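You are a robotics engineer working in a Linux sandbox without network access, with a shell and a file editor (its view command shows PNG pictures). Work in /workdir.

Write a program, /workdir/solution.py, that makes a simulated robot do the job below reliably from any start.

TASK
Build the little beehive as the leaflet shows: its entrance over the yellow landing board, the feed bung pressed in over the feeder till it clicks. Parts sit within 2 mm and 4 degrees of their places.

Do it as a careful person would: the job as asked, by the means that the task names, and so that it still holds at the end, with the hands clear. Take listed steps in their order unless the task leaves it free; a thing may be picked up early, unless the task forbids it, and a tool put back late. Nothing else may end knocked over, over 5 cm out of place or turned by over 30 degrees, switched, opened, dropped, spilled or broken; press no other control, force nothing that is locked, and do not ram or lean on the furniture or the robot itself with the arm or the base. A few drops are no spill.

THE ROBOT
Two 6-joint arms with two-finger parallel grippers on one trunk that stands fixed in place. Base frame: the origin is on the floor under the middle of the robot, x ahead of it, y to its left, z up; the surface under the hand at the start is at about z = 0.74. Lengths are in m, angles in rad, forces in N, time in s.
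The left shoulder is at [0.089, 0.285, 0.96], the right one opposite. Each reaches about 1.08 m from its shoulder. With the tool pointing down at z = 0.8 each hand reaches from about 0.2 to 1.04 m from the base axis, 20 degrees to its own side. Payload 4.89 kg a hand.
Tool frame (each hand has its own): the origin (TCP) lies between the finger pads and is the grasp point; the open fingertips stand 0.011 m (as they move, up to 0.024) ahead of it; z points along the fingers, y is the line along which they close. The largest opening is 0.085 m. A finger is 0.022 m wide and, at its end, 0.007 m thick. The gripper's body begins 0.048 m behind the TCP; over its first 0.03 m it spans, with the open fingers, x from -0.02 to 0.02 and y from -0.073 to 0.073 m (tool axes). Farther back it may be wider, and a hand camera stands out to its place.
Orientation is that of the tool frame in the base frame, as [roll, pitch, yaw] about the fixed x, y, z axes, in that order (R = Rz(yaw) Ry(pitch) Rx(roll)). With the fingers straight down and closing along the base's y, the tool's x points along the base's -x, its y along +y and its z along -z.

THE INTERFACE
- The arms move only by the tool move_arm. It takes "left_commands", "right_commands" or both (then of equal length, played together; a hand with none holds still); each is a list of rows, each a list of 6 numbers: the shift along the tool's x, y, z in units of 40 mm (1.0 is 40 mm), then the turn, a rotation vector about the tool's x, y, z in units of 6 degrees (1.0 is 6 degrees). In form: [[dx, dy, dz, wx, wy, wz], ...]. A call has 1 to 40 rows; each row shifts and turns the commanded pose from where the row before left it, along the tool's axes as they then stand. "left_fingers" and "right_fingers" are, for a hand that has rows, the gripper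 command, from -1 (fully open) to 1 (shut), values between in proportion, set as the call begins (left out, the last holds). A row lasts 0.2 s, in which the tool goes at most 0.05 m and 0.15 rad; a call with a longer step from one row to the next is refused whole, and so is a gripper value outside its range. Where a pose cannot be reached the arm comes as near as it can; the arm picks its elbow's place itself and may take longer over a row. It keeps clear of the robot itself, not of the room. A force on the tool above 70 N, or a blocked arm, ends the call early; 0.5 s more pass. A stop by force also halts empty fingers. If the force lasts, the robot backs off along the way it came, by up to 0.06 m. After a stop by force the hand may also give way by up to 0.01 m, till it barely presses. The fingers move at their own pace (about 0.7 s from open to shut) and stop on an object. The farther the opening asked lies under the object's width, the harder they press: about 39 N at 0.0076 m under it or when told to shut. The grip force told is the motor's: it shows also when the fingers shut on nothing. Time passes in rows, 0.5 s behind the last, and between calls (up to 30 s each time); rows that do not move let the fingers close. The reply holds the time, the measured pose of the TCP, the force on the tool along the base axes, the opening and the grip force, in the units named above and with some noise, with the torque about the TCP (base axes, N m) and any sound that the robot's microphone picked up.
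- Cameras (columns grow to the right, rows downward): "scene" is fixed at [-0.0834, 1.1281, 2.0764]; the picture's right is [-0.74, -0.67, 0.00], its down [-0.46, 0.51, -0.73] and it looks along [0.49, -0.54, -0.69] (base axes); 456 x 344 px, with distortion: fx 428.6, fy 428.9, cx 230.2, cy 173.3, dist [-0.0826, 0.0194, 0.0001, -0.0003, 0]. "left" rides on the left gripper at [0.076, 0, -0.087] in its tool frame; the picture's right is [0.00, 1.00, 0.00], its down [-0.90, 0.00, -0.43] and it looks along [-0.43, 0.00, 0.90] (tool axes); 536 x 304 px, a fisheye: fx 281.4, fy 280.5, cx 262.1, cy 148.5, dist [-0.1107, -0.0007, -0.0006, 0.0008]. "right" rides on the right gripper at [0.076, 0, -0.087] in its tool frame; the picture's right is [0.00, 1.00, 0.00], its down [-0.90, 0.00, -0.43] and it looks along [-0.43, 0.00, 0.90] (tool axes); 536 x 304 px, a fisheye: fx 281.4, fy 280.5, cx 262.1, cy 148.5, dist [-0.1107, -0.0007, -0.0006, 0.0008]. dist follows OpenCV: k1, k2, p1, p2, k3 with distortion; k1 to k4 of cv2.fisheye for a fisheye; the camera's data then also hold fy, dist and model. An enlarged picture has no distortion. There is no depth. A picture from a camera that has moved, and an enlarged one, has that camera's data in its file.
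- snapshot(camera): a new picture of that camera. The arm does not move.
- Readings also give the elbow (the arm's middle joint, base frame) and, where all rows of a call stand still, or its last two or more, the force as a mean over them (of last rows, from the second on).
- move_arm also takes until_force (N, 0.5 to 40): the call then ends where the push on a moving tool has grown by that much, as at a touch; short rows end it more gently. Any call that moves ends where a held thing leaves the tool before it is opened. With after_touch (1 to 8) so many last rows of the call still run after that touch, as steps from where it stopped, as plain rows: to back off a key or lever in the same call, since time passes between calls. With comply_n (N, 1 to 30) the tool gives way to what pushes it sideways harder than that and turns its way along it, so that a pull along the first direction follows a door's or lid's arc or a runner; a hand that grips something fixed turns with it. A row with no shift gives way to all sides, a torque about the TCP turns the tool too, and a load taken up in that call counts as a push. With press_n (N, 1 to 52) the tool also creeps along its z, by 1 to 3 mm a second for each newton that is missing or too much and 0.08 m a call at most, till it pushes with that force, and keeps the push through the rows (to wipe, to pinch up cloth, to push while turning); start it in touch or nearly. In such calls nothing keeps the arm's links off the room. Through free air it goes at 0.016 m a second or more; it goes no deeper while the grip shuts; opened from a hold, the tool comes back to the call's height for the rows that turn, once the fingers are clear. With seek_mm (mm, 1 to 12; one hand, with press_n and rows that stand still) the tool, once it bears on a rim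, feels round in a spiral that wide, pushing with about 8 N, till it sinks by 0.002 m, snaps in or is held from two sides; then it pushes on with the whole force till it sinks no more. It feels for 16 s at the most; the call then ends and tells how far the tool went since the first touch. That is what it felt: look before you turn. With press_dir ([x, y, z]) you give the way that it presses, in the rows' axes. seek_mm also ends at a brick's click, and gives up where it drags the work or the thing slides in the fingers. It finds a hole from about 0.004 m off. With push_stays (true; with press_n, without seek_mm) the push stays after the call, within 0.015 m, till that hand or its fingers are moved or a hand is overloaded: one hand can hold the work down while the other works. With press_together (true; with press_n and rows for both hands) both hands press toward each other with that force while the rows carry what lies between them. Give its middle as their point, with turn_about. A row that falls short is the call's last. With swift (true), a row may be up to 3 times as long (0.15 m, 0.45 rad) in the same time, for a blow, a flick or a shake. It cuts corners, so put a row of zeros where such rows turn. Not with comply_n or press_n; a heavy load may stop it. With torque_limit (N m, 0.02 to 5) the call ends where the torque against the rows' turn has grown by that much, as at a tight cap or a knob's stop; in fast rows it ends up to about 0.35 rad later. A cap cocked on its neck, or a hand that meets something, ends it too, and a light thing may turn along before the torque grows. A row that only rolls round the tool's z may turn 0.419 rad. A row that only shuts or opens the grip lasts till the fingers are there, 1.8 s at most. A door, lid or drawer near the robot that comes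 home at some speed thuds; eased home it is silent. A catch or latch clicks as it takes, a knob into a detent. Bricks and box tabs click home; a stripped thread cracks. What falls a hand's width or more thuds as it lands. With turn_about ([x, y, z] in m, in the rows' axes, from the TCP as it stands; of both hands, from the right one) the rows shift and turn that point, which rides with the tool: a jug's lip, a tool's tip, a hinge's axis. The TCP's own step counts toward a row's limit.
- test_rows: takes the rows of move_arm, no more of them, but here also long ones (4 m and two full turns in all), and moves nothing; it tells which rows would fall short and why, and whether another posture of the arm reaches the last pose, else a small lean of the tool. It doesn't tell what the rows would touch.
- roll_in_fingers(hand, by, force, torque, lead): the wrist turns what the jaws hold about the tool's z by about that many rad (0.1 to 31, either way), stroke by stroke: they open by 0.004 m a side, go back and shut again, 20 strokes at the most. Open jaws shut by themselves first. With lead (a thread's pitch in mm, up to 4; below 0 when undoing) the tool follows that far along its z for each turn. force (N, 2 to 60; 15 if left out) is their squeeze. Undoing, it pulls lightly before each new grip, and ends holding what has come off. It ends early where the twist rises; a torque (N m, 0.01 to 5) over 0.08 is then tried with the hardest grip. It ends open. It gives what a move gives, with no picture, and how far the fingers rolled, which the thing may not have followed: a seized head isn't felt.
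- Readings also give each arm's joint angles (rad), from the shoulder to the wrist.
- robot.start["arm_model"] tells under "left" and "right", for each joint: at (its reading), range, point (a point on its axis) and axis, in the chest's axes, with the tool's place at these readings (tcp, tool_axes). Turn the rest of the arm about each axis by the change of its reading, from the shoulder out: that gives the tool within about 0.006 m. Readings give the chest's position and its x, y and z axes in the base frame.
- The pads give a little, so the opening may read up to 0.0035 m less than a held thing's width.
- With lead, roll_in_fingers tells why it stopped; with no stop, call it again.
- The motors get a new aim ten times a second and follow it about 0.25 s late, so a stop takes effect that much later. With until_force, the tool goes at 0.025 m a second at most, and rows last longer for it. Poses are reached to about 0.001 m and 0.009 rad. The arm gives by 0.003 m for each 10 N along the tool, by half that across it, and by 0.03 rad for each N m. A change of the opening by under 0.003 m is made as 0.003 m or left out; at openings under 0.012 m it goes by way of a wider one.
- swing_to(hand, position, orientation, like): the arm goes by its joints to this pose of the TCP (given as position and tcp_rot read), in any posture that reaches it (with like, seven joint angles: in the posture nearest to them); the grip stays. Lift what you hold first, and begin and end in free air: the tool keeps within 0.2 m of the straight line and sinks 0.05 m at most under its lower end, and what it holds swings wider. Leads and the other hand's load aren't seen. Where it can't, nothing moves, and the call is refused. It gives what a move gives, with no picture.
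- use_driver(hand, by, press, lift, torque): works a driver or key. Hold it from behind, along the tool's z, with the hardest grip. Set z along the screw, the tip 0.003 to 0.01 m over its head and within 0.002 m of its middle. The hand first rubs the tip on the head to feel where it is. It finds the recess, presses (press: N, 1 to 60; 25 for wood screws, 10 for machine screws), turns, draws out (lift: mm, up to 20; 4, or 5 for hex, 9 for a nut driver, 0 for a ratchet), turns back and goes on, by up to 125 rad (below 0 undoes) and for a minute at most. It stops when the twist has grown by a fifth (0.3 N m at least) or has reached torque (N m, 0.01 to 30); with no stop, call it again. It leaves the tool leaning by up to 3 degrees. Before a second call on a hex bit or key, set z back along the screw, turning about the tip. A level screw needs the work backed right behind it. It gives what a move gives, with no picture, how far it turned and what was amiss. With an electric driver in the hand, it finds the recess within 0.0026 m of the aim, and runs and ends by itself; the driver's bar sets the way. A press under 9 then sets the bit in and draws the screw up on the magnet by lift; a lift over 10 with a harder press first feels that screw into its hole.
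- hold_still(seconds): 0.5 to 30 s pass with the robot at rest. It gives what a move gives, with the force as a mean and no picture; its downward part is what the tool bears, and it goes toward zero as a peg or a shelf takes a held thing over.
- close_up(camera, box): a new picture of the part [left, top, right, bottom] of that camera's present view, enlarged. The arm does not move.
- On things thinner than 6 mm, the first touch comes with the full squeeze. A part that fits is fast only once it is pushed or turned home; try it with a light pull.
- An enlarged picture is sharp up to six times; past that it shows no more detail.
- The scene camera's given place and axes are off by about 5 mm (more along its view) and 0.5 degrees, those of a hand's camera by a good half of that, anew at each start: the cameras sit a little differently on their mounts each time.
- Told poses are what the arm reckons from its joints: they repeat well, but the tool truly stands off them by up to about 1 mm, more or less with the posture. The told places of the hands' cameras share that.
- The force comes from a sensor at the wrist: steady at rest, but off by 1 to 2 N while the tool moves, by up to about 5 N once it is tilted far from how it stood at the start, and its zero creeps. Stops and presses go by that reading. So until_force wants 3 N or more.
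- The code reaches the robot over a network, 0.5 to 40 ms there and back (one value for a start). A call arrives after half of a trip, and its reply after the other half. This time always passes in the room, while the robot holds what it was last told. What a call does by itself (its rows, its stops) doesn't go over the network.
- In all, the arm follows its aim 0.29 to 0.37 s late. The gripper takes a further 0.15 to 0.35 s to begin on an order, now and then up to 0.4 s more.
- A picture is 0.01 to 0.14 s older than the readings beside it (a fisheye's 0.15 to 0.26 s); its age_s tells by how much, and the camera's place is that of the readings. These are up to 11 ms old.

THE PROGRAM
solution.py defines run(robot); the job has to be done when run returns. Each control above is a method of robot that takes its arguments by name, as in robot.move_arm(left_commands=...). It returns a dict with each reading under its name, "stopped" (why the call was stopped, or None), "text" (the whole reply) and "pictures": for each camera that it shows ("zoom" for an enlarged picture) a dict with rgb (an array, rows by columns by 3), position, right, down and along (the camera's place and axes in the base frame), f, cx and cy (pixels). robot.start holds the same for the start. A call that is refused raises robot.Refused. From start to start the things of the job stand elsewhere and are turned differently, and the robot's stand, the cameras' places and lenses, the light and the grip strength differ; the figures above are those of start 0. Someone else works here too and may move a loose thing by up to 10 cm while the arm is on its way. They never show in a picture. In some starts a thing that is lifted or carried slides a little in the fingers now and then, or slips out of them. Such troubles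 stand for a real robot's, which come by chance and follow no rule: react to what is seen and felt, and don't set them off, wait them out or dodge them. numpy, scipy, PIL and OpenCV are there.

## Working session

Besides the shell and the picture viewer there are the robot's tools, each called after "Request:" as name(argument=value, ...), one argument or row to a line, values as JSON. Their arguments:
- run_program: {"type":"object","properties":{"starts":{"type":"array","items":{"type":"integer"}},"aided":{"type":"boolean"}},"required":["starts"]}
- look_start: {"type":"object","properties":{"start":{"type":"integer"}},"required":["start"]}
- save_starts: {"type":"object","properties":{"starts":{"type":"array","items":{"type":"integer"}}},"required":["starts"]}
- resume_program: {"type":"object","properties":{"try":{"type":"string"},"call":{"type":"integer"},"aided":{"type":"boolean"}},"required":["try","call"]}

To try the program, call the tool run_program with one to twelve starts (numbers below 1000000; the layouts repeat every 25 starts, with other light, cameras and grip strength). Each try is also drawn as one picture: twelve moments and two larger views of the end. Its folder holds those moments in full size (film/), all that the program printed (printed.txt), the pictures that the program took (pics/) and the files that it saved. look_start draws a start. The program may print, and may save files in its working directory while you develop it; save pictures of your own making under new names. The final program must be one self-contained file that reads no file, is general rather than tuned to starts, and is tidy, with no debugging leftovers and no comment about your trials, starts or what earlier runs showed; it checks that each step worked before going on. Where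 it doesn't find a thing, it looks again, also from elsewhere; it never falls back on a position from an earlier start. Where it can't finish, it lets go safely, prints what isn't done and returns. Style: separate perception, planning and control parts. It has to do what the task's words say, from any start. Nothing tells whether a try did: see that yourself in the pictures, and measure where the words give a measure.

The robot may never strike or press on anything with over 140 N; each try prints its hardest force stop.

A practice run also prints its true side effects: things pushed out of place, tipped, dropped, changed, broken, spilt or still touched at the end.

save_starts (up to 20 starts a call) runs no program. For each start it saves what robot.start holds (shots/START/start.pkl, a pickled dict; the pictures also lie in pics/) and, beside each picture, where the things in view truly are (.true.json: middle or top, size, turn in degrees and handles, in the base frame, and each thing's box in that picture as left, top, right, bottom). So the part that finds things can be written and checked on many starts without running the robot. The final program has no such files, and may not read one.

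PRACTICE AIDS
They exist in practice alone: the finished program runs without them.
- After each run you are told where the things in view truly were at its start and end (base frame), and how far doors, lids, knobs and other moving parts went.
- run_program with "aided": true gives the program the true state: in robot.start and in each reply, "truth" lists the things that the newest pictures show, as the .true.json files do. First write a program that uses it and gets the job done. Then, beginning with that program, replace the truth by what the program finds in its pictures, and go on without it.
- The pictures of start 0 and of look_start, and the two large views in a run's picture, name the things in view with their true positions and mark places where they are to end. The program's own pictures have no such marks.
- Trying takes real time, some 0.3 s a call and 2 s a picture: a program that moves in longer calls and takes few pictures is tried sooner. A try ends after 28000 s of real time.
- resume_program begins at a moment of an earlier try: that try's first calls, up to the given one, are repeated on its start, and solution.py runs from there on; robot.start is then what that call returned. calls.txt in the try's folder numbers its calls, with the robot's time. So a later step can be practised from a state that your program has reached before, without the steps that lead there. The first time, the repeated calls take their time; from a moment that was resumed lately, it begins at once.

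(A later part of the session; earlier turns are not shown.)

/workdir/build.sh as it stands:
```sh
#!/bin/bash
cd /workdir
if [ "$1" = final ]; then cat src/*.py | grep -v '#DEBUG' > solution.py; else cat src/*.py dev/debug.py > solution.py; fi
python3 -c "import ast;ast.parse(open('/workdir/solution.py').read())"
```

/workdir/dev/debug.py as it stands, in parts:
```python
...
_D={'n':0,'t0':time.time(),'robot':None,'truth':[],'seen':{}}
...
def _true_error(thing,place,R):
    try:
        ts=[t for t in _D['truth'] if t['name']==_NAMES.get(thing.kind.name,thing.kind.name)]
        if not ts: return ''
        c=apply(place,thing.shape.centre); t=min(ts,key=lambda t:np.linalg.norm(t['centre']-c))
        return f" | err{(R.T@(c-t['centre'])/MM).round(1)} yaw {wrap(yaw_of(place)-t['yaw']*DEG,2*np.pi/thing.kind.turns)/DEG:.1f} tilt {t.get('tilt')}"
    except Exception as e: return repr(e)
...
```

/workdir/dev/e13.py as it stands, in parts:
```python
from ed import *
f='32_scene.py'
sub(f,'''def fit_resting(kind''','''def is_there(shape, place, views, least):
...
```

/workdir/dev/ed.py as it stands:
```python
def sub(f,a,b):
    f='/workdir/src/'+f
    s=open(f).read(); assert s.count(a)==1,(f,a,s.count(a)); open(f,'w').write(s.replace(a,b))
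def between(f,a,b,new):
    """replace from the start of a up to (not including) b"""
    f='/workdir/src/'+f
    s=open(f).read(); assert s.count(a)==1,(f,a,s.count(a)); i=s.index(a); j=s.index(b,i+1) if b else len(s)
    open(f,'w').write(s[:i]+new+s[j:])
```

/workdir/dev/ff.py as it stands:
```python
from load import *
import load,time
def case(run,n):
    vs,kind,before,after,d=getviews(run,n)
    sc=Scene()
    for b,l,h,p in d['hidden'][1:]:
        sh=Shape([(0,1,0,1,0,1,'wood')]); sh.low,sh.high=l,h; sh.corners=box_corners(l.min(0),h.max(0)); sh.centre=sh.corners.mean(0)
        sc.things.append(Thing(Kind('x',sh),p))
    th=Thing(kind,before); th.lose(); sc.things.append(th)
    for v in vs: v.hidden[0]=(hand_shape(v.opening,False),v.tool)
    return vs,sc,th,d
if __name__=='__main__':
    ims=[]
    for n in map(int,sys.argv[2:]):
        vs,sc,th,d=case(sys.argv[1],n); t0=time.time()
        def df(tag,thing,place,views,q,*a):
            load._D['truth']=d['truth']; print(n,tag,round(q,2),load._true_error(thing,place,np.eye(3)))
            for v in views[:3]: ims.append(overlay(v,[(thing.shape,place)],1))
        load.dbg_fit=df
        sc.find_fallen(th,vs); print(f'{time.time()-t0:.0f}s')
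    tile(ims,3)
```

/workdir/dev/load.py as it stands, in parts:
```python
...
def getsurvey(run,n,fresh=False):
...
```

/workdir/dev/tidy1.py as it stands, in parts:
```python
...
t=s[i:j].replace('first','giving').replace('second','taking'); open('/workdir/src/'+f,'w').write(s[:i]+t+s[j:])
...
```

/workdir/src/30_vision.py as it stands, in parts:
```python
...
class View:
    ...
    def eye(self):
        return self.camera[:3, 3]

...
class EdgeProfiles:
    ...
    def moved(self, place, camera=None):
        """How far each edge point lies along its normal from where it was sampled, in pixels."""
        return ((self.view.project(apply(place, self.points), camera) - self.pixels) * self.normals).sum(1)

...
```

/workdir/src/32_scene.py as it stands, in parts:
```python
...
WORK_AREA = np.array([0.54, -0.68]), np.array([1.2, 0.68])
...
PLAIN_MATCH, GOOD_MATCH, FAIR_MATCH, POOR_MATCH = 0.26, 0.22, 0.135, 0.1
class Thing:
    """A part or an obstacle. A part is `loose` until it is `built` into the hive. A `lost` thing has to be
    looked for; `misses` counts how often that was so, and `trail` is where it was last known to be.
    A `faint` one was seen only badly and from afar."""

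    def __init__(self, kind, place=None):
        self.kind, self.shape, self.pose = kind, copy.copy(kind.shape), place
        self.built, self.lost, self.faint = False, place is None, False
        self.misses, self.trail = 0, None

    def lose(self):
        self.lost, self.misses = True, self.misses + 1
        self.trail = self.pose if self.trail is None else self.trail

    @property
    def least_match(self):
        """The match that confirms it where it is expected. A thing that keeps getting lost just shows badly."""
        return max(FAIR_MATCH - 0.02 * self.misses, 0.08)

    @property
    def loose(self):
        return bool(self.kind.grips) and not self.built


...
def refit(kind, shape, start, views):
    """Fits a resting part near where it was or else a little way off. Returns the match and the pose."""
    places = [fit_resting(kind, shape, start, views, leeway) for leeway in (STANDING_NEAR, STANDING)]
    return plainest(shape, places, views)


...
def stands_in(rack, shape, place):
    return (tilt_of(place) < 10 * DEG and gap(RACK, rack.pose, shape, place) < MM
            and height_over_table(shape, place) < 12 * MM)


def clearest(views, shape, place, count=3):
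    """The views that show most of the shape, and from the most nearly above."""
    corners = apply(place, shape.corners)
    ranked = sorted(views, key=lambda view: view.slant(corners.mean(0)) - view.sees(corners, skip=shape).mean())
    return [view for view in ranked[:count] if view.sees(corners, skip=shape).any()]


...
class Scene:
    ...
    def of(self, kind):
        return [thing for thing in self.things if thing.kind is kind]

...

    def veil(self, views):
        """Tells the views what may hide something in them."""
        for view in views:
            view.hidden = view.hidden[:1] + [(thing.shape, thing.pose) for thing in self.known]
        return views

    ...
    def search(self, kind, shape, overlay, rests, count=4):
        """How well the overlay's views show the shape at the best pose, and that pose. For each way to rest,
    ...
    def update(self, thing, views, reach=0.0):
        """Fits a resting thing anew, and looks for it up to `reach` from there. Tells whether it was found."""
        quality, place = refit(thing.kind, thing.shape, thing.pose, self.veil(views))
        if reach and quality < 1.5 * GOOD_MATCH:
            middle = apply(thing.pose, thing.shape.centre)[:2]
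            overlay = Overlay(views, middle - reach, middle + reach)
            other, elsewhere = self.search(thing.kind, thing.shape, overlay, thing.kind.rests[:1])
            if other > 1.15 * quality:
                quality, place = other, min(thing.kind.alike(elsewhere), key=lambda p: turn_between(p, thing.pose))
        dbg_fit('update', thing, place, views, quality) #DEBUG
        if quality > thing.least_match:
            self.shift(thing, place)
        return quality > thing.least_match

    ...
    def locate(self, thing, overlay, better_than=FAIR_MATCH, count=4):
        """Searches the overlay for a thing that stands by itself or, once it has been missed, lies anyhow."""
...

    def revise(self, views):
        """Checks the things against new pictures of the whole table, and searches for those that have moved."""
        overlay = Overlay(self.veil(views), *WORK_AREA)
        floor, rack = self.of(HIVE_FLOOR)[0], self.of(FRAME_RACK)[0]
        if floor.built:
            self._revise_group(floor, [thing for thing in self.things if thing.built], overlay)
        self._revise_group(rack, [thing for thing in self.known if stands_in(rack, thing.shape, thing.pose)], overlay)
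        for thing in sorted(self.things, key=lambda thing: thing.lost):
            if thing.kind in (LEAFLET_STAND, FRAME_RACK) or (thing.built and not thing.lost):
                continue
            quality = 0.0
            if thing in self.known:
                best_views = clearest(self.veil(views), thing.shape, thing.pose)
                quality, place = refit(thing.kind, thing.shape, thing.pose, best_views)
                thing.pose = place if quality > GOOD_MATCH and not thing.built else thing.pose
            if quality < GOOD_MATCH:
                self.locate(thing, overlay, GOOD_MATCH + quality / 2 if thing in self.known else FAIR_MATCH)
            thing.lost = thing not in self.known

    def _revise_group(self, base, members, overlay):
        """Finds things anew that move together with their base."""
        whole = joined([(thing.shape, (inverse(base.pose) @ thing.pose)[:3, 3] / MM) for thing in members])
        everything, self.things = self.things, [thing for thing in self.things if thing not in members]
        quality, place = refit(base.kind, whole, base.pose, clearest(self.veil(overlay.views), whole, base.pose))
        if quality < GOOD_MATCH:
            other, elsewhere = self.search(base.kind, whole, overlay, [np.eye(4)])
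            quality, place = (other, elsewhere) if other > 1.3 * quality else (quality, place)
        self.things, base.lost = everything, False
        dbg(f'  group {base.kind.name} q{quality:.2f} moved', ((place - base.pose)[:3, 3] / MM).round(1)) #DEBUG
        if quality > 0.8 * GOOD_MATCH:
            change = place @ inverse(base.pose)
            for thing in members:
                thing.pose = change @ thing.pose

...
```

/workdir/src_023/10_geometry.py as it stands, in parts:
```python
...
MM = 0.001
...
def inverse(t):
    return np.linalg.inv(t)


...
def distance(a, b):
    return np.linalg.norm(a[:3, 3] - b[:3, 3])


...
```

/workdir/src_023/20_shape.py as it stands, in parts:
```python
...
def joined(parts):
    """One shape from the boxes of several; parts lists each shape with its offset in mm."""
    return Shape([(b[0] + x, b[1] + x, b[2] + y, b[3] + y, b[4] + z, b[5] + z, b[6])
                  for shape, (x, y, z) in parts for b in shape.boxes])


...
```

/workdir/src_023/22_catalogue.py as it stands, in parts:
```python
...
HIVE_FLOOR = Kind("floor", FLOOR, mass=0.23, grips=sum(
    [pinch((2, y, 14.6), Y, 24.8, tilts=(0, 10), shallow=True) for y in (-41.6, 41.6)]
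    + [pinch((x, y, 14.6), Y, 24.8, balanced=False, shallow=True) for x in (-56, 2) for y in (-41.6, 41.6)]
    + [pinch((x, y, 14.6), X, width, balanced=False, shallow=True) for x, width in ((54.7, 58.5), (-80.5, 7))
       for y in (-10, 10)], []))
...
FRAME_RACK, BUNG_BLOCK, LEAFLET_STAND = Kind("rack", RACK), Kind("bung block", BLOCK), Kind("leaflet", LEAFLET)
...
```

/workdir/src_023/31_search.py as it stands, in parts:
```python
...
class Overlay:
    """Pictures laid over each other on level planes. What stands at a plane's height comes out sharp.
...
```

View /workdir/runs/023_start71/film.png

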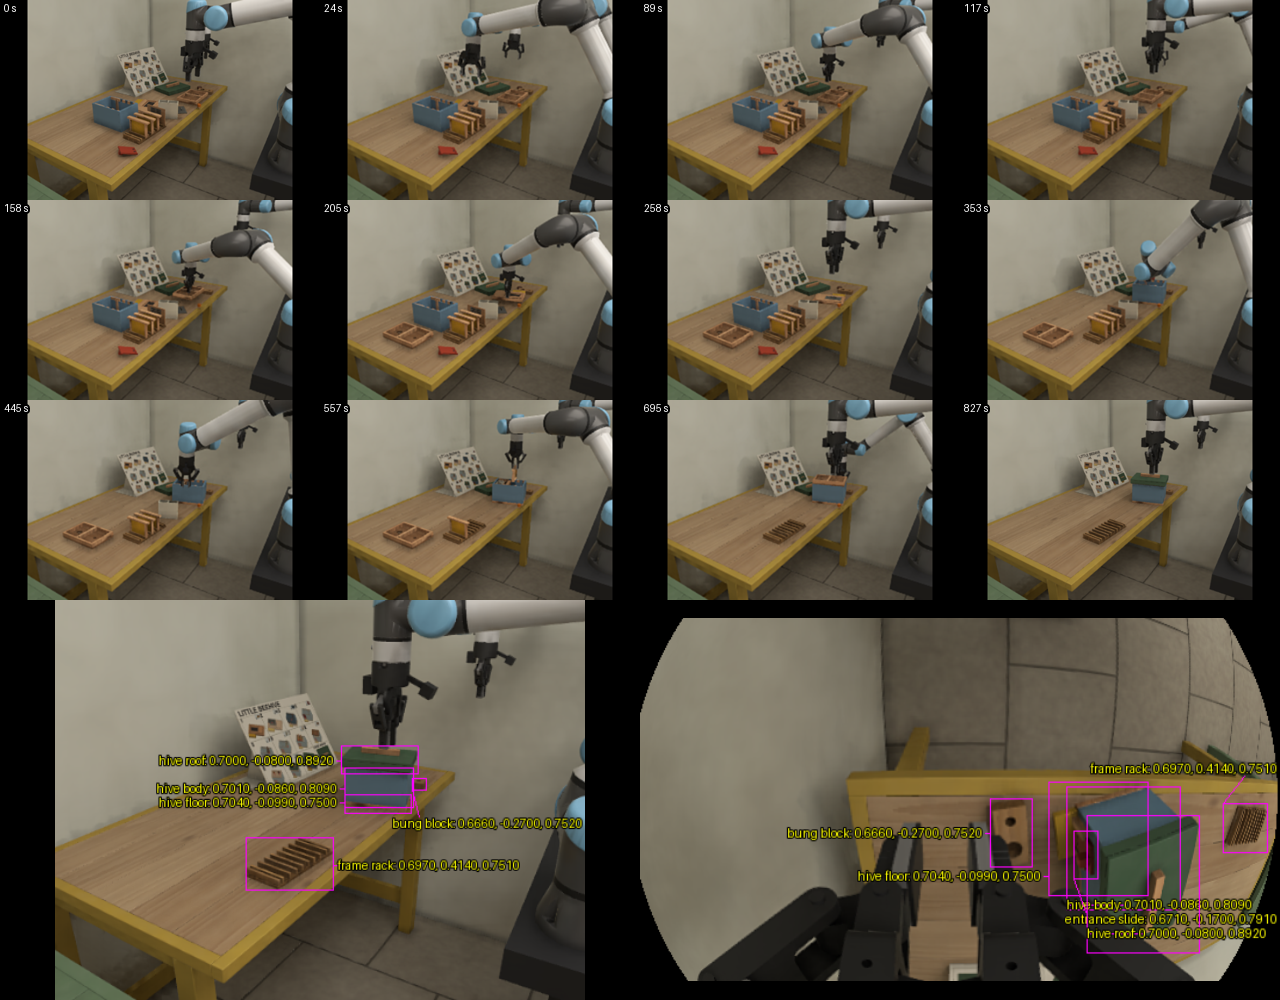

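Request:
run_program(
  starts=[50,52,68,51,57,58],
  aided=true,
)

```text
start 50: the program ran to its end; ended at 787 s after 433 calls; force stops 0; side effects: none; picture: runs/024_start50/film.png
truly, at the start (base frame, m): hive floor middle [0.947, 0.124, 0.75], turned -86.0 degrees; mesh screen middle [0.851, -0.079, 0.749], turned -163.0 degrees; hive body middle [0.916, 0.444, 0.795], turned 144.0 degrees; entrance slide middle [0.696, 0.568, 0.745], turned 27.0 degrees; division board middle [0.685, 0.244, 0.796], turned -94.0 degrees; wax frame middle [0.694, 0.381, 0.788], turned -94.0 degrees; wax frame middle [0.691, 0.335, 0.788], turned -94.0 degrees; wax frame middle [0.688, 0.29, 0.788], turned -94.0 degrees; fondant feeder middle [0.682, 0.034, 0.788], turned 93.0 degrees; crown board middle [0.693, -0.131, 0.755], turned -89.0 degrees; cell plug middle [0.611, -0.269, 0.757], turned -145.0 degrees; hive roof middle [0.883, -0.262, 0.764], turned -79.0 degrees; feed bung middle [0.722, -0.414, 0.753], turned -74.0 degrees; frame rack middle [0.691, 0.331, 0.751], turned -94.0 degrees; bung block middle [0.695, -0.325, 0.752], turned -90.0 degrees
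truly, at the end (base frame, m): hive floor middle [0.701, 0.08, 0.75], turned -90.0 degrees; hive body middle [0.714, 0.08, 0.809], turned -90.0 degrees; entrance slide middle [0.64, 0.13, 0.791], turned -90.0 degrees; wax frame middle [0.72, 0.106, 0.817], turned -89.0 degrees; crown board middle [0.719, 0.08, 0.875], turned -90.0 degrees; cell plug middle [0.719, 0.124, 0.87], turned -143.0 degrees; hive roof middle [0.718, 0.08, 0.892], turned -90.0 degrees; feed bung middle [0.719, 0.02, 0.875], turned -74.0 degrees; bung block middle [0.695, -0.325, 0.752], turned -90.0 degrees; frame rack middle [0.691, 0.331, 0.751], turned -94.0 degrees
Trying again, as the entrance slide has moved
The hive is built.

start 52: the program ran to its end; ended at 833 s after 462 calls; force stops 0; side effects: none; picture: runs/024_start52/film.png
truly, at the start (base frame, m): hive floor middle [0.88, -0.005, 0.75], turned 1.0 degrees; mesh screen middle [0.675, -0.102, 0.749], turned 88.0 degrees; hive body middle [0.898, 0.328, 0.795], turned 99.0 degrees; entrance slide middle [0.766, 0.421, 0.745], turned -175.0 degrees; division board middle [0.734, 0.147, 0.796], turned -88.0 degrees; wax frame middle [0.728, 0.285, 0.788], turned -88.0 degrees; wax frame middle [0.73, 0.239, 0.788], turned -88.0 degrees; wax frame middle [0.732, 0.193, 0.788], turned -88.0 degrees; fondant feeder middle [0.706, 0.05, 0.788], turned 8.0 degrees; crown board middle [0.734, -0.271, 0.755], turned -84.0 degrees; cell plug middle [0.883, -0.43, 0.757], turned -167.0 degrees; hive roof middle [0.923, -0.244, 0.764], turned -93.0 degrees; feed bung middle [0.71, -0.535, 0.753], turned -93.0 degrees; bung block middle [0.75, -0.463, 0.752], turned -55.0 degrees; frame rack middle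 [0.73, 0.235, 0.751], turned -88.0 degrees
truly, at the end (base frame, m): hive floor middle [0.759, -0.019, 0.75], turned 0.0 degrees; mesh screen middle [0.733, -0.001, 0.763], turned 0.0 degrees; hive body middle [0.759, -0.005, 0.809], turned 0.0 degrees; entrance slide middle [0.709, -0.079, 0.791], turned 0.0 degrees; division board middle [0.796, 0.0, 0.808], turned 0.0 degrees; wax frame middle [0.697, 0.001, 0.817], turned -1.0 degrees; wax frame middle [0.733, 0.0, 0.817], turned 0.0 degrees; wax frame middle [0.769, -0.001, 0.817], turned 0.0 degrees; fondant feeder middle [0.824, 0.001, 0.808], turned -2.0 degrees; crown board middle [0.76, 0.0, 0.875], turned 0.0 degrees; cell plug middle [0.716, 0.0, 0.87], turned -168.0 degrees; hive roof middle [0.76, 0.0, 0.892], turned 180.0 degrees; feed bung middle [0.82, 0.0, 0.875], turned -93.0 degrees; frame rack middle [0.73, 0.235, 0.751], turned -87.0 degrees; bung block middle [0.75, -0.463, 0.752], turned -55.0 degrees
The hive is built.

start 68: the program ran to its end; ended at 809 s after 441 calls; force stops 0; side effects: none; picture: runs/024_start68/film.png
truly, at the start (base frame, m): hive floor middle [0.9, 0.02, 0.75], turned -18.0 degrees; mesh screen middle [0.725, -0.066, 0.749], turned -82.0 degrees; hive body middle [0.979, 0.289, 0.795], turned 139.0 degrees; entrance slide middle [0.685, 0.39, 0.755], turned -159.0 degrees; division board middle [0.717, 0.186, 0.796], turned -91.0 degrees; wax frame middle [0.719, 0.324, 0.788], turned -91.0 degrees; wax frame middle [0.718, 0.278, 0.788], turned -91.0 degrees; wax frame middle [0.718, 0.232, 0.788], turned -91.0 degrees; fondant feeder middle [0.721, 0.096, 0.788], turned 0.0 degrees; crown board middle [0.723, -0.239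, 0.755], turned 94.0 degrees; cell plug middle [0.665, -0.375, 0.757], turned 37.0 degrees; hive roof middle [0.936, -0.226, 0.764], turned -93.0 degrees; feed bung middle [0.792, -0.51, 0.753], turned -132.0 degrees; frame rack middle [0.718, 0.274, 0.751], turned -91.0 degrees; bung block middle [0.745, -0.425, 0.752], turned -90.0 degrees
truly, at the end (base frame, m): hive floor middle [0.761, -0.018, 0.75], turned 0.0 degrees; mesh screen middle [0.735, 0.0, 0.763], turned -180.0 degrees; hive body middle [0.762, -0.005, 0.809], turned 0.0 degrees; entrance slide middle [0.712, -0.079, 0.791], turned 0.0 degrees; division board middle [0.798, 0.0, 0.808], turned -180.0 degrees; wax frame middle [0.7, 0.0, 0.817], turned -180.0 degrees; wax frame middle [0.736, 0.0, 0.817], turned -180.0 degrees; wax frame middle [0.772, 0.001, 0.817], turned -180.0 degrees; fondant feeder middle [0.828, 0.001, 0.808], turned 0.0 degrees; crown board middle [0.762, 0.001, 0.875], turned 1.0 degrees; cell plug middle [0.718, 0.0, 0.87], turned 38.0 degrees; hive roof middle [0.762, 0.001, 0.892], turned -179.0 degrees; feed bung middle [0.822, 0.001, 0.875], turned -132.0 degrees; frame rack middle [0.718, 0.274, 0.751], turned -91.0 degrees; bung block middle [0.745, -0.425, 0.752], turned -90.0 degrees
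The hive is built.

start 51: the program ran to its end; ended at 1169 s after 589 calls; force stops 0; side effects: none; picture: runs/024_start51/film.png
truly, at the start (base frame, m): hive floor middle [0.883, 0.086, 0.75], turned 180.0 degrees; mesh screen middle [0.709, -0.02, 0.749], turned 8.0 degrees; hive body middle [0.954, 0.357, 0.795], turned -34.0 degrees; entrance slide middle [0.747, 0.551, 0.745], turned 7.0 degrees; division board middle [0.739, 0.229, 0.796], turned -86.0 degrees; wax frame middle [0.731, 0.367, 0.788], turned -86.0 degrees; wax frame middle [0.734, 0.321, 0.788], turned -86.0 degrees; wax frame middle [0.736, 0.275, 0.788], turned -86.0 degrees; fondant feeder middle [0.723, 0.084, 0.788], turned -12.0 degrees; crown board middle [0.72, -0.193, 0.755], turned -90.0 degrees; cell plug middle [0.691, -0.333, 0.757], turned 173.0 degrees; hive roof middle [0.923, -0.208, 0.764], turned -95.0 degrees; feed bung middle [0.684, -0.425, 0.753], turned 81.0 degrees; frame rack middle [0.734, 0.317, 0.751], turned -86.0 degrees; bung block middle [0.745, -0.375, 0.752], turned -90.0 degrees
truly, at the end (base frame, m): hive floor middle [0.762, 0.021, 0.75], turned 0.0 degrees; mesh screen middle [0.735, 0.04, 0.763], turned 0.0 degrees; hive body middle [0.762, 0.035, 0.809], turned 0.0 degrees; entrance slide middle [0.712, -0.039, 0.791], turned 0.0 degrees; division board middle [0.798, 0.041, 0.808], turned 0.0 degrees; wax frame middle [0.7, 0.04, 0.817], turned 0.0 degrees; wax frame middle [0.736, 0.041, 0.817], turned 0.0 degrees; wax frame middle [0.772, 0.04, 0.817], turned 0.0 degrees; fondant feeder middle [0.828, 0.04, 0.808], turned 180.0 degrees; crown board middle [0.762, 0.04, 0.875], turned 0.0 degrees; cell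 plug middle [0.718, 0.04, 0.87], turned 172.0 degrees; hive roof middle [0.761, 0.041, 0.892], turned 180.0 degrees; feed bung middle [0.822, 0.04, 0.875], turned 81.0 degrees; bung block middle [0.745, -0.375, 0.752], turned -90.0 degrees; frame rack middle [0.734, 0.317, 0.751], turned -87.0 degrees
Trying again, as the fingers missed the entrance slide
Trying again, as the fingers missed the entrance slide
Trying again, as the wax frame slipped out of the fingers
Trying again, as the wax frame needs another grip
Trying again, as the fingers missed the feed bung
Trying again, as the feed bung has moved
The hive is built.

start 57: the program ran to its end; ended at 846 s after 488 calls; force stops 0; side effects: none; picture: runs/024_start57/film.png
truly, at the start (base frame, m): hive floor middle [0.861, -0.013, 0.75], turned -124.0 degrees; mesh screen middle [0.674, -0.09, 0.749], turned -111.0 degrees; hive body middle [0.995, 0.221, 0.795], turned -174.0 degrees; entrance slide middle [0.783, 0.457, 0.745], turned -84.0 degrees; division board middle [0.825, 0.201, 0.796], turned -51.0 degrees; wax frame middle [0.739, 0.308, 0.788], turned -51.0 degrees; wax frame middle [0.768, 0.272, 0.788], turned -51.0 degrees; wax frame middle [0.796, 0.236, 0.788], turned -51.0 degrees; fondant feeder middle [0.639, 0.06, 0.788], turned -37.0 degrees; crown board middle [0.695, -0.282, 0.755], turned -94.0 degrees; cell plug middle [0.864, -0.44, 0.757], turned -177.0 degrees; hive roof middle [0.865, -0.27, 0.764], turned -90.0 degrees; feed bung middle [0.789, -0.463, 0.753], turned 24.0 degrees; bung block middle [0.695, -0.425, 0.752], turned -90.0 degrees; frame rack middle [0.77, 0.269, 0.751], turned -51.0 degrees
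truly, at the end (base frame, m): hive floor middle [0.731, -0.004, 0.75], turned -150.0 degrees; mesh screen middle [0.763, -0.008, 0.763], turned -150.0 degrees; hive body middle [0.738, -0.016, 0.809], turned -149.0 degrees; entrance slide middle [0.743, 0.073, 0.791], turned -150.0 degrees; division board middle [0.708, -0.04, 0.808], turned 31.0 degrees; wax frame middle [0.793, 0.011, 0.817], turned 31.0 degrees; wax frame middle [0.763, -0.008, 0.817], turned 31.0 degrees; wax frame middle [0.732, -0.027, 0.817], turned 31.0 degrees; fondant feeder middle [0.685, -0.055, 0.808], turned 30.0 degrees; crown board middle [0.74, -0.021, 0.875], turned -149.0 degrees; cell plug middle [0.778, 0.001, 0.87], turned -176.0 degrees; hive roof middle [0.74, -0.02, 0.892], turned -150.0 degrees; feed bung middle [0.689, -0.051, 0.875], turned 25.0 degrees; bung block middle [0.695, -0.425, 0.752], turned -90.0 degrees
Trying again, as the fingers missed the body
Trying again, as the body has moved
Trying again, as the body has moved
The hive is built.

start 58: the program ran to its end; ended at 807 s after 446 calls; force stops 0; side effects: none; picture: runs/024_start58/film.png
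truly, at the start (base frame, m): hive floor middle [0.884, 0.019, 0.75], turned 2.0 degrees; mesh screen middle [0.71, -0.074, 0.749], turned 6.0 degrees; hive body middle [0.96, 0.283, 0.795], turned -95.0 degrees; entrance slide middle [0.693, 0.442, 0.745], turned 57.0 degrees; division board middle [0.739, 0.164, 0.796], turned -89.0 degrees; wax frame middle [0.738, 0.302, 0.788], turned -89.0 degrees; wax frame middle [0.738, 0.256, 0.788], turned -89.0 degrees; wax frame middle [0.739, 0.21, 0.788], turned -89.0 degrees; fondant feeder middle [0.703, 0.029, 0.788], turned -12.0 degrees; crown board middle [0.72, -0.264, 0.755], turned -89.0 degrees; cell plug middle [0.94, -0.471, 0.757], turned 85.0 degrees; hive roof middle [0.924, -0.295, 0.764], turned -97.0 degrees; feed bung middle [0.713, -0.5, 0.753], turned 46.0 degrees; bung block middle [0.745, -0.425, 0.752], turned -90.0 degrees; frame rack middle [0.738, 0.252, 0.751], turned -89.0 degrees
truly, at the end (base frame, m): hive floor middle [0.759, -0.02, 0.75], turned 0.0 degrees; mesh screen middle [0.733, 0.0, 0.763], turned 0.0 degrees; hive body middle [0.76, -0.006, 0.809], turned 0.0 degrees; entrance slide middle [0.709, -0.08, 0.791], turned 0.0 degrees; division board middle [0.796, -0.001, 0.808], turned 0.0 degrees; wax frame middle [0.697, -0.001, 0.817], turned 0.0 degrees; wax frame middle [0.733, 0.0, 0.817], turned 0.0 degrees; wax frame middle [0.77, 0.0, 0.817], turned 0.0 degrees; fondant feeder middle [0.825, -0.001, 0.808], turned 180.0 degrees; crown board middle [0.759, -0.001, 0.875], turned 0.0 degrees; cell plug middle [0.715, -0.001, 0.87], turned 83.0 degrees; hive roof middle [0.76, -0.002, 0.892], turned 180.0 degrees; feed bung middle [0.819, -0.001, 0.875], turned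 45.0 degrees; bung block middle [0.745, -0.425, 0.752], turned -90.0 degrees; frame rack middle [0.738, 0.252, 0.751], turned -89.0 degrees
The hive is built.
```

```bash
cd /workdir; cp -r src src_024; for s in 51 57 50; do echo == $s; grep -n -B4 -A6 MISHAP runs/024_start$s/log.txt | cut -c1-150; done
```

```text
== 51
45-  #20 update entrance slide q0.22 d[-0.3 -0.6  3.3] r[-0.7  4.3  0.1] | err[ 1.1 -0.3 -0.1] yaw -179.4 tilt 73
46-  #21 held 0.17 0.23+ 0.23 entrance slide q0.23 d[ 0.1 -0.2 -1.4] r[0.5 0.5 0.1] | err[ 0.1 -0.3 -0.2] yaw 179.7 tilt 73
47-  #22 held 0.23+ 0.23 0.23 entrance slide q0.23 d[ 0.1  0.2 -0.1] r[ 0.2 -0.  -0. ] | err[-0.6 -0.1 -0.4] yaw -179.9 tilt 141
48-  #23 taker entrance slide q0.15 d[-0.8  0.5 -0.7] r[-0.2  0.3  0. ] | err[-0.8  0.4 -0. ] yaw -179.8 tilt 141
49:MISHAP the fingers missed the entrance slide 347.9
50-  #24 held 0.25+ 0.26 0.26 entrance slide q0.25 d[ 0.1 -0.6  0.2] r[-0.   0.1  0. ] | err[ 0.6 -0.1 -0.9] yaw 179.9 tilt 74
51-STEP entrance slide right tilt 10 cost 0.7 t=370.7
52-  #25 update entrance slide q0.21 d[ 0.5 -0.2  0.1] r[-0.9  0.5  0.2] | err[ 0.6 -0.5 -0. ] yaw 179.8 tilt 73
53-  #26 held 0.19 0.23+ 0.23 entrance slide q0.23 d[ 0.1  0.1 -1.1] r[ 0.3  0.3 -0.3] | err[ 0.5  0.6 -0.9] yaw -179.8 tilt 73
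54-  #27 held 0.23+ 0.23 0.23 entrance slide q0.23 d[-0.1  0.1  0. ] r[ 0. -0. -0.] | err[-0.2  0.7 -0.2] yaw -179.6 tilt 141
55-  #28 taker entrance slide q0.16 d[-0.9  0.6 -0.6] r[-0.   0.  -0.6] | err[-0.2  0.9 -0.3] yaw 179.8 tilt 141
56:MISHAP the fingers missed the entrance slide 434.1
57-  #29 held 0.25+ 0.27 0.26 entrance slide q0.25 d[ 0.5 -0.1 -0.3] r[0.1 0.1 0. ] | err[ 0.7 -0.  -0.7] yaw 179.7 tilt 73
58-  group floor q0.34 moved [-0.2 -0.9  0.2]
59-  group rack q0.29 moved [-0.2 -0.4  0. ]
60-  locate entrance slide q0.32 (needs 0.30) [0.744 0.589 0.738]
61-STEP entrance slide right tilt 10 cost 0.4 t=491.4
62-  #30 update entrance slide q0.71 d[-0.6 -0.7  4.1] r[3.2 2.4 0.2] | err[-0.4 -0.2  1.4] yaw -0.3 tilt 73
--
86-STEP wax frame left tilt 0 cost 2.8 t=682.8
87-  #47 update wax frame q0.44 d[ 0.3 -0.6  0. ] r[-0.  -0.  -0.4] | err[ 0.4 -0.4  0.8] yaw 0.3 tilt 0
88-  #48 grasped wax frame q0.55 d[-0.2  0.6 -0. ] r[-0.2 -0.   0.3] | err[-0.5  0.2  0.2] yaw -0.0 tilt 0
89-    bias [-0.4 -0.1  1.2] [-0.  -0.6  0.1]
90:MISHAP the wax frame slipped out of the fingers 707.3
91-  fallen wax frame heights [0.    0.008 0.022] [0.06 0.06 0.06 0.06 0.07 0.19]
92-  #49 fallen h-8 tilt 99 wax frame q0.31 d[ -21.    42.4 -139.4] r[-79.3  95.1 102.6] | err[ 0.1 -0.1  0.5] yaw 0.4 tilt 99
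93-STEP wax frame right tilt 0 cost 3.1 t=726.7
94-  #50 update wax frame q0.37 d[ 0.2 -0.1 -0.5] r[ 0.7 -0.3  0.6] | err[ 0.3 -0.3 -0. ] yaw 2.9 tilt 99
95:MISHAP the wax frame needs another grip 763.7
96-STEP wax frame right tilt 0 cost 3.1 t=763.7
97-  #51 update wax frame q0.30 d[-0.  -0.5  1. ] r[-1.4 -0.3 -0.8] | err[ 0.3 -0.8  1. ] yaw -2.1 tilt 99
98-  #52 held 0.41+ 0.45 0.45 wax frame q0.41 d[-1.  -0.8  0. ] r[ 0.  -0.1  0.5] | err[-0.4 -0.1 -1.1] yaw -1.7 tilt 99
99-  #53 held 0.37+ 0.38 0.37 wax frame q0.37 d[ 0.1 -0.  -0.1] r[ 0.2 -0.1 -0.1] | err[-0.5 -0.3 -1.2] yaw -0.4 tilt 45
100-  #54 taker wax frame q0.67 d[ 0.6 -0.4 -0.3] r[ 0.2  0.1 -0. ] | err[ 0.1 -0.1  0.8] yaw -0.5 tilt 45
101-  #55 held 0.64+ 0.65 0.66 wax frame q0.64 d[-0.2  0.  -0. ] r[ 0.1 -0.  -0. ] | err[-0.6  0.8 -0.6] yaw 0.2 tilt 1
--
127-  lowered: over 1.0 of 4, off [0.7 0.3] F [-0.6 -0.9 -3. ]
128-  #72 inspect crown board q0.38 d[ 0.8  0.1 -0.1] r[-0.  0.  0.] | err[-0.2 -0.1  0.3] yaw -0.2 tilt 0
129-STEP feed bung right tilt 15 cost 1.7 t=998.9
130-  #73 update feed bung q0.35 d[ 0.2  0.1 -0.3] r[-0. -0. -0.] | err[-0.2 -0.3 -0.1] yaw 9.0 tilt 0
131:MISHAP the fingers missed the feed bung 1021.5
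132-STEP feed bung right tilt 15 cost 1.7 t=1021.5
133-  #74 update feed bung q0.33 d[ -8.9 -83.2   0. ] r[ 0.  0. -0.] | err[-0.1 -0.5 -1. ] yaw 9.0 tilt 0
134:MISHAP the feed bung has moved 1029.1
135-STEP feed bung right tilt 15 cost 1.7 t=1029.1
136-  #75 update feed bung q0.38 d[-0.2 -0.2 -0.5] r[-0. -0. -0.] | err[-0.3 -0.6 -1.5] yaw 9.0 tilt 0
137-  #76 grasped feed bung q0.26 d[-1.5  0.8  0.4] r[-0.1 -0.   0.3] | err[-0.9  0.2  1.8] yaw 8.8 tilt 1
138-    bias [-0.5 -0.1  1. ] [-0.1 -2.4  0. ]
139-  #77 held 0.02 0.39* 0.39 feed bung q0.39 d[0.6 0.  4.4] r[-0.2 -2.6  0.1] | err[-1.3 -0.   2. ] yaw 8.8 tilt 0
140-  #78 update crown board q0.63 d[0.8 0.4 0. ] r[ 0. -0. -0.] | err[-0.2  0.2  0.3] yaw -0.2 tilt 0
== 57
30-  #11 inspect mesh screen q0.44 d[0.1 0.2 0. ] r[ 0.   0.  -0.5] | err[-0.7 -1.2 -0. ] yaw -0.4 tilt 0
31-STEP body left tilt 15 cost 0.8 t=155.4
32-  #12 update floor q0.46 d[-0.5 -1.3 -0.1] r[-0.   0.   0.1] | err[-0.2 -0.2 -0.1] yaw 0.2 tilt 0
33-  #13 update body q0.40 d[ 0.   0.1 -0.1] r[-0. -0. -0.] | err[ 0.1 -0.6 -0.2] yaw -0.4 tilt 0
34:MISHAP the fingers missed the body 188.8
35-STEP body left tilt 15 cost 0.8 t=188.8
36-  #14 update floor q0.44 d[-0.2 -0.3 -0.1] r[-0.   0.  -0.1] | err[-0.4 -0.5 -0.2] yaw 0.1 tilt 0
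37-  #15 update body q0.14 d[-15.7 -82.1   0.1] r[-1.000e-01  1.000e-01  1.776e+02] | err[-12.7 -12.7  -0.1] yaw 179.2 tilt 0
38:MISHAP the body has moved 206.8
39-STEP body left tilt 0 cost 1.9 t=206.8
40-  #16 update floor q0.44 d[ 0.5 -0.2 -0.1] r[0.  0.  0.4] | err[ 0.1 -0.7 -0.2] yaw 0.5 tilt 0
41-  #17 update body q0.39 d[12.8 12.  -0.2] r[   0.     0.  -179.8] | err[ 0.2 -0.7 -0.2] yaw -0.6 tilt 0
42:MISHAP the body has moved 231.2
43-  group floor q0.36 moved [-0.7  1.   0.1]
44-  group rack q0.26 moved [0.2 0.  0. ]
45-STEP body left tilt 15 cost 1.3 t=269.2
46-  #18 update floor q0.48 d[-0.1 -1.  -0. ] r[0. 0. 0.] | err[-0.6 -0.7 -0.2] yaw 0.2 tilt 0
47-  #19 update body q0.42 d[ 0.1 -0.1 -0. ] r[-0. -0.  0.] | err[-0.2 -1.1  0.1] yaw -0.5 tilt 0
48-  #20 grasped body q0.38 d[ 0.1  0.1 -0.1] r[ 0. -0.  0.] | err[-1.  -0.3  0.2] yaw -0.5 tilt 0
== 50
37-  lowered: over -0.4 of 6, off [-0.  -0.4] F [-0.8  0.1 -1.9]
38-  #16 inspect body q0.37 d[-0.2 -0.5 -0. ] r[-0.   0.  -0.1] | err[ 0.4 -0.4 -0.1] yaw 0.3 tilt 0
39-STEP entrance slide right tilt 10 cost 0.5 t=224.8
40-  #17 update entrance slide q0.37 d[  2.9   7.4 -17.6] r[16.  14.1  6.3] | err[-2.2  3.5 -2.1] yaw 1.1 tilt 73
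41:MISHAP the entrance slide has moved 252.4
42-STEP entrance slide right tilt 10 cost 0.6 t=252.4
43-  #18 update entrance slide q0.56 d[ 2.  -4.3  2.7] r[-3.6 -1.5 -0.6] | err[-0.2 -0.8  0.6] yaw 0.5 tilt 73
44-  #19 held 0.69+ 0.69 0.70 entrance slide q0.69 d[-0.2  1.  -0. ] r[-0.4 -0.1  0. ] | err[-0.3 -0.4 -0.6] yaw 0.6 tilt 73
45-  #20 held 0.57+ 0.58 0.54 entrance slide q0.57 d[ 0.2  0.1 -0.1] r[-0.1  0.1 -0. ] | err[-0.4 -0.1  0.2] yaw 0.0 tilt 33
46-  #21 taker entrance slide q0.45 d[-0.3  1.4  0.4] r[ 0.7 -0.1 -0.2] | err[-0.4  1.   0.5] yaw -0.1 tilt 33
47-  #22 held 0.61+ 0.66 0.66 entrance slide q0.61 d[-0.2  0.2  0.1] r[-0.2  0.1 -0. ] | err[-1.8 -0.1  0.5] yaw -0.4 tilt 1
```

```bash
cd /workdir/dev; export OMP_NUM_THREADS=1; cat > up.py <<'E'
from ff import *
for a in sys.argv[1:]:
    run,n=a.split(':'); vs,sc,th,d=case(run,int(n)); th.lost=False; th.misses=0; t0=time.time()
    sc.things=[t for t in sc.things if t is th or not (len(t.shape.low)==len(th.shape.low) and np.allclose(t.shape.low,th.shape.low) and distance(t.pose,th.pose)<0.004)]
    def df(tag,thing,place,views,q,*x):
        load._D['truth']=d['truth']; print(a,tag,thing.kind.name,round(q,2),load._true_error(thing,place,np.eye(3)),f'{time.time()-t0:.0f}s')
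    load.dbg_fit=df
    sc.update(th,vs,0.12)
E
C="024_start51:20 024_start51:25 024_start57:15 024_start57:17 024_start51:74 022_start43:20 024_start50:17 023_start47:65"
python3 up.py $C
cat > e14.py <<'E'
from ed import *
f='32_scene.py'
between(f,'    def veil(self, views):','    @property\n    def missing','''    def veil(self, views, without=()):
        """Tells the views what may hide something in them."""
        for view in views:
            view.hidden = view.hidden[:1] + [(thing.shape, thing.pose) for thing in self.known if thing not in without]
        return views

''')
sub(f,'overlay = Overlay(views, middle - reach, middle + reach)','overlay = Overlay(self.veil(views, [thing]), middle - reach, middle + reach)')
between(f,'    def revise(self, views):','        self.things, base.lost = everything','''    def revise(self, views):
        """Checks the things against new pictures of the whole table, and searches for those that have moved."""
        floor, rack = self.of(HIVE_FLOOR)[0], self.of(FRAME_RACK)[0]
        if floor.built:
            self._revise_group(floor, [thing for thing in self.things if thing.built], views)
        self._revise_group(rack, [thing for thing in self.known if stands_in(rack, thing.shape, thing.pose)], views)
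        needed = {}
        for thing in self.known:
            if thing.kind not in (LEAFLET_STAND, FRAME_RACK) and (thing.lost or not thing.built):
                best_views = clearest(self.veil(views), thing.shape, thing.pose)
                quality, place = refit(thing.kind, thing.shape, thing.pose, best_views)
                if quality < GOOD_MATCH:
                    needed[thing] = GOOD_MATCH + quality / 2
                elif not thing.built:
                    thing.pose = place
        needed.update({thing: FAIR_MATCH for thing in self.things if thing not in self.known})
        overlay = Overlay(self.veil(views, needed), *WORK_AREA)
        for thing, quality in needed.items():
            self.locate(thing, overlay, quality)
        for thing in self.known:
            thing.lost = False

    def _revise_group(self, base, members, views):
        """Finds things anew that move together with their base."""
        whole = joined([(thing.shape, (inverse(base.pose) @ thing.pose)[:3, 3] / MM) for thing in members])
        everything, self.things = self.things, [thing for thing in self.things if thing not in members]
        quality, place = refit(base.kind, whole, base.pose, clearest(self.veil(views), whole, base.pose))
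        if quality < GOOD_MATCH:
            other, elsewhere = self.search(base.kind, whole, Overlay(views, *WORK_AREA), [np.eye(4)])
            quality, place = (other, elsewhere) if other > 1.3 * quality else (quality, place)
''')
E
python3 e14.py; echo; python3 up.py $C
```

```text
024_start51:20 update entrance slide 0.22  | err[ 1.1 -0.3 -0.1] yaw -179.4 tilt 73 2s
024_start51:25 update entrance slide 0.21  | err[ 0.6 -0.5 -0. ] yaw 179.8 tilt 73 2s
024_start57:15 update body 0.14  | err[-12.7 -12.7  -0.1] yaw 179.2 tilt 0 3s
024_start57:17 update body 0.39  | err[ 0.2 -0.7 -0.2] yaw -0.6 tilt 0 2s
024_start51:74 update feed bung 0.33  | err[-0.1 -0.5 -1. ] yaw 9.0 tilt 0 1s
022_start43:20 update entrance slide 0.13  | err[ 1.2  3.6 -5. ] yaw -4.5 tilt 95 2s
024_start50:17 update entrance slide 0.37  | err[-2.2  3.5 -2.1] yaw 1.1 tilt 73 1s
023_start47:65 update feed bung 0.27  | err[-0.   0.4 -0.4] yaw -2.0 tilt 0 1s

024_start51:20 update entrance slide 0.53  | err[ 1.1  0.2 -0.2] yaw 1.2 tilt 73 1s
024_start51:25 update entrance slide 0.5  | err[ 0.7  0.1 -0.8] yaw 0.5 tilt 73 1s
024_start57:15 update body 0.41  | err[-0.2 -1.  -0.1] yaw -0.6 tilt 0 2s
024_start57:17 update body 0.39  | err[ 0.2 -0.7 -0.2] yaw -0.6 tilt 0 2s
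024_start51:74 update feed bung 0.33  | err[-0.1 -0.5 -1. ] yaw 9.0 tilt 0 1s
022_start43:20 update entrance slide 0.13  | err[ 1.2  3.6 -5. ] yaw -4.5 tilt 95 2s
024_start50:17 update entrance slide 0.63  | err[-0.4 -0.3  0.2] yaw 0.5 tilt 73 1s
023_start47:65 update feed bung 0.27  | err[-0.   0.4 -0.4] yaw -2.0 tilt 0 1s
```

```bash
cd /workdir/dev; export OMP_NUM_THREADS=1; python3 - <<'E'
from ed import *
sub('32_scene.py','overlay, thing.kind.rests[:1])','overlay, thing.kind.rests)')
E
python3 up.py 024_start51:20 022_start43:20 024_start50:17 024_start51:50 024_start51:51 023_start48:1 023_start70:1; cat > rv.py <<'E'
from load import *
import load,time
for a in sys.argv[1:]:
    run,n=a.split(':'); vs,sc=getsurvey(run,int(n)); t0=time.time()
    print('==',a,'lost',[t.kind.name for t in sc.things if t.lost]); load.dbg=print
    sc.revise(vs); print('   now missing',[t.kind.name for t in sc.missing],f'{time.time()-t0:.0f}s')
E
python3 rv.py 023_start70:2 023_start70:3 024_start51:2 024_start57:2 021_start37:2 022_start44:2 020_start36:3
```

```text
024_start51:20 update entrance slide 0.53  | err[ 1.1  0.2 -0.2] yaw 1.2 tilt 73 2s
022_start43:20 update entrance slide 0.13  | err[ 1.2  3.6 -5. ] yaw -4.5 tilt 95 6s
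024_start50:17 update entrance slide 0.63  | err[-0.4 -0.3  0.2] yaw 0.5 tilt 73 2s
024_start51:50 update wax frame 0.37  | err[ 0.3 -0.3 -0. ] yaw 2.9 tilt 99 0s
024_start51:51 update wax frame 0.3  | err[ 0.3 -0.8  1. ] yaw -2.1 tilt 99 1s
023_start48:1 update entrance slide 0.44  | err[ 0.2  1.1 -0.2] yaw -0.2 tilt 73 0s
023_start70:1 update entrance slide 0.42  | err[-0.3  0.3  0.2] yaw -0.2 tilt 73 1s
== 023_start70:2 lost ['wax frame']
  group floor q0.29 moved [ 0.  -1.4 -0.1]
  group rack q0.24 moved [ 0.2 -0.3 -0. ]
  locate wax frame q0.18 (needs 0.22) [ 0.619 -0.443  0.748]
   now missing [] 7s
== 023_start70:3 lost ['wax frame']
  group floor q0.27 moved [ 0.5 -1.2  0.1]
  group rack q0.26 moved [ 0.1  0.1 -0.1]
  locate wax frame q0.04 (needs 0.22) [ 0.602 -0.461  0.748]
   now missing [] 7s
== 024_start51:2 lost []
  group floor q0.34 moved [-0.2 -0.9  0.2]
  group rack q0.29 moved [-0.2 -0.4  0. ]
  locate entrance slide q0.32 (needs 0.30) [0.745 0.589 0.738]
   now missing [] 17s
== 024_start57:2 lost []
  group floor q0.36 moved [-0.7  1.   0.1]
  group rack q0.26 moved [0.2 0.  0. ]
   now missing [] 8s
== 021_start37:2 lost ['crown board']
  group floor q0.39 moved [ 0.1 -0.5 -0.2]
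  group rack q0.21 moved [-0.1 -0.  -0.2]
   now missing [] 9s
== 022_start44:2 lost []
  group floor q0.36 moved [ 0.1  0.4 -0.1]
  group rack q0.29 moved [ 2.1 -0.4  0. ]
   now missing [] 4s
== 020_start36:3 lost ['wax frame']
  group floor q0.18 moved [-0.4 -1.2  0. ]
  group rack q0.27 moved [-0.1  1.1 -0. ]
  locate wax frame q0.04 (needs 0.14) [ 0.606 -0.481  0.748]
   now missing ['wax frame'] 16s
```

```bash
cd /workdir; ./build.sh; awk 'length>120 && !/#DEBUG/ {print FILENAME": "FNR}' src/*.py; du -sh runs; df -h /workdir | tail -1
```

```text
3.8G	runs
/dev/vda        252G  5.3G   76G   7% /
```

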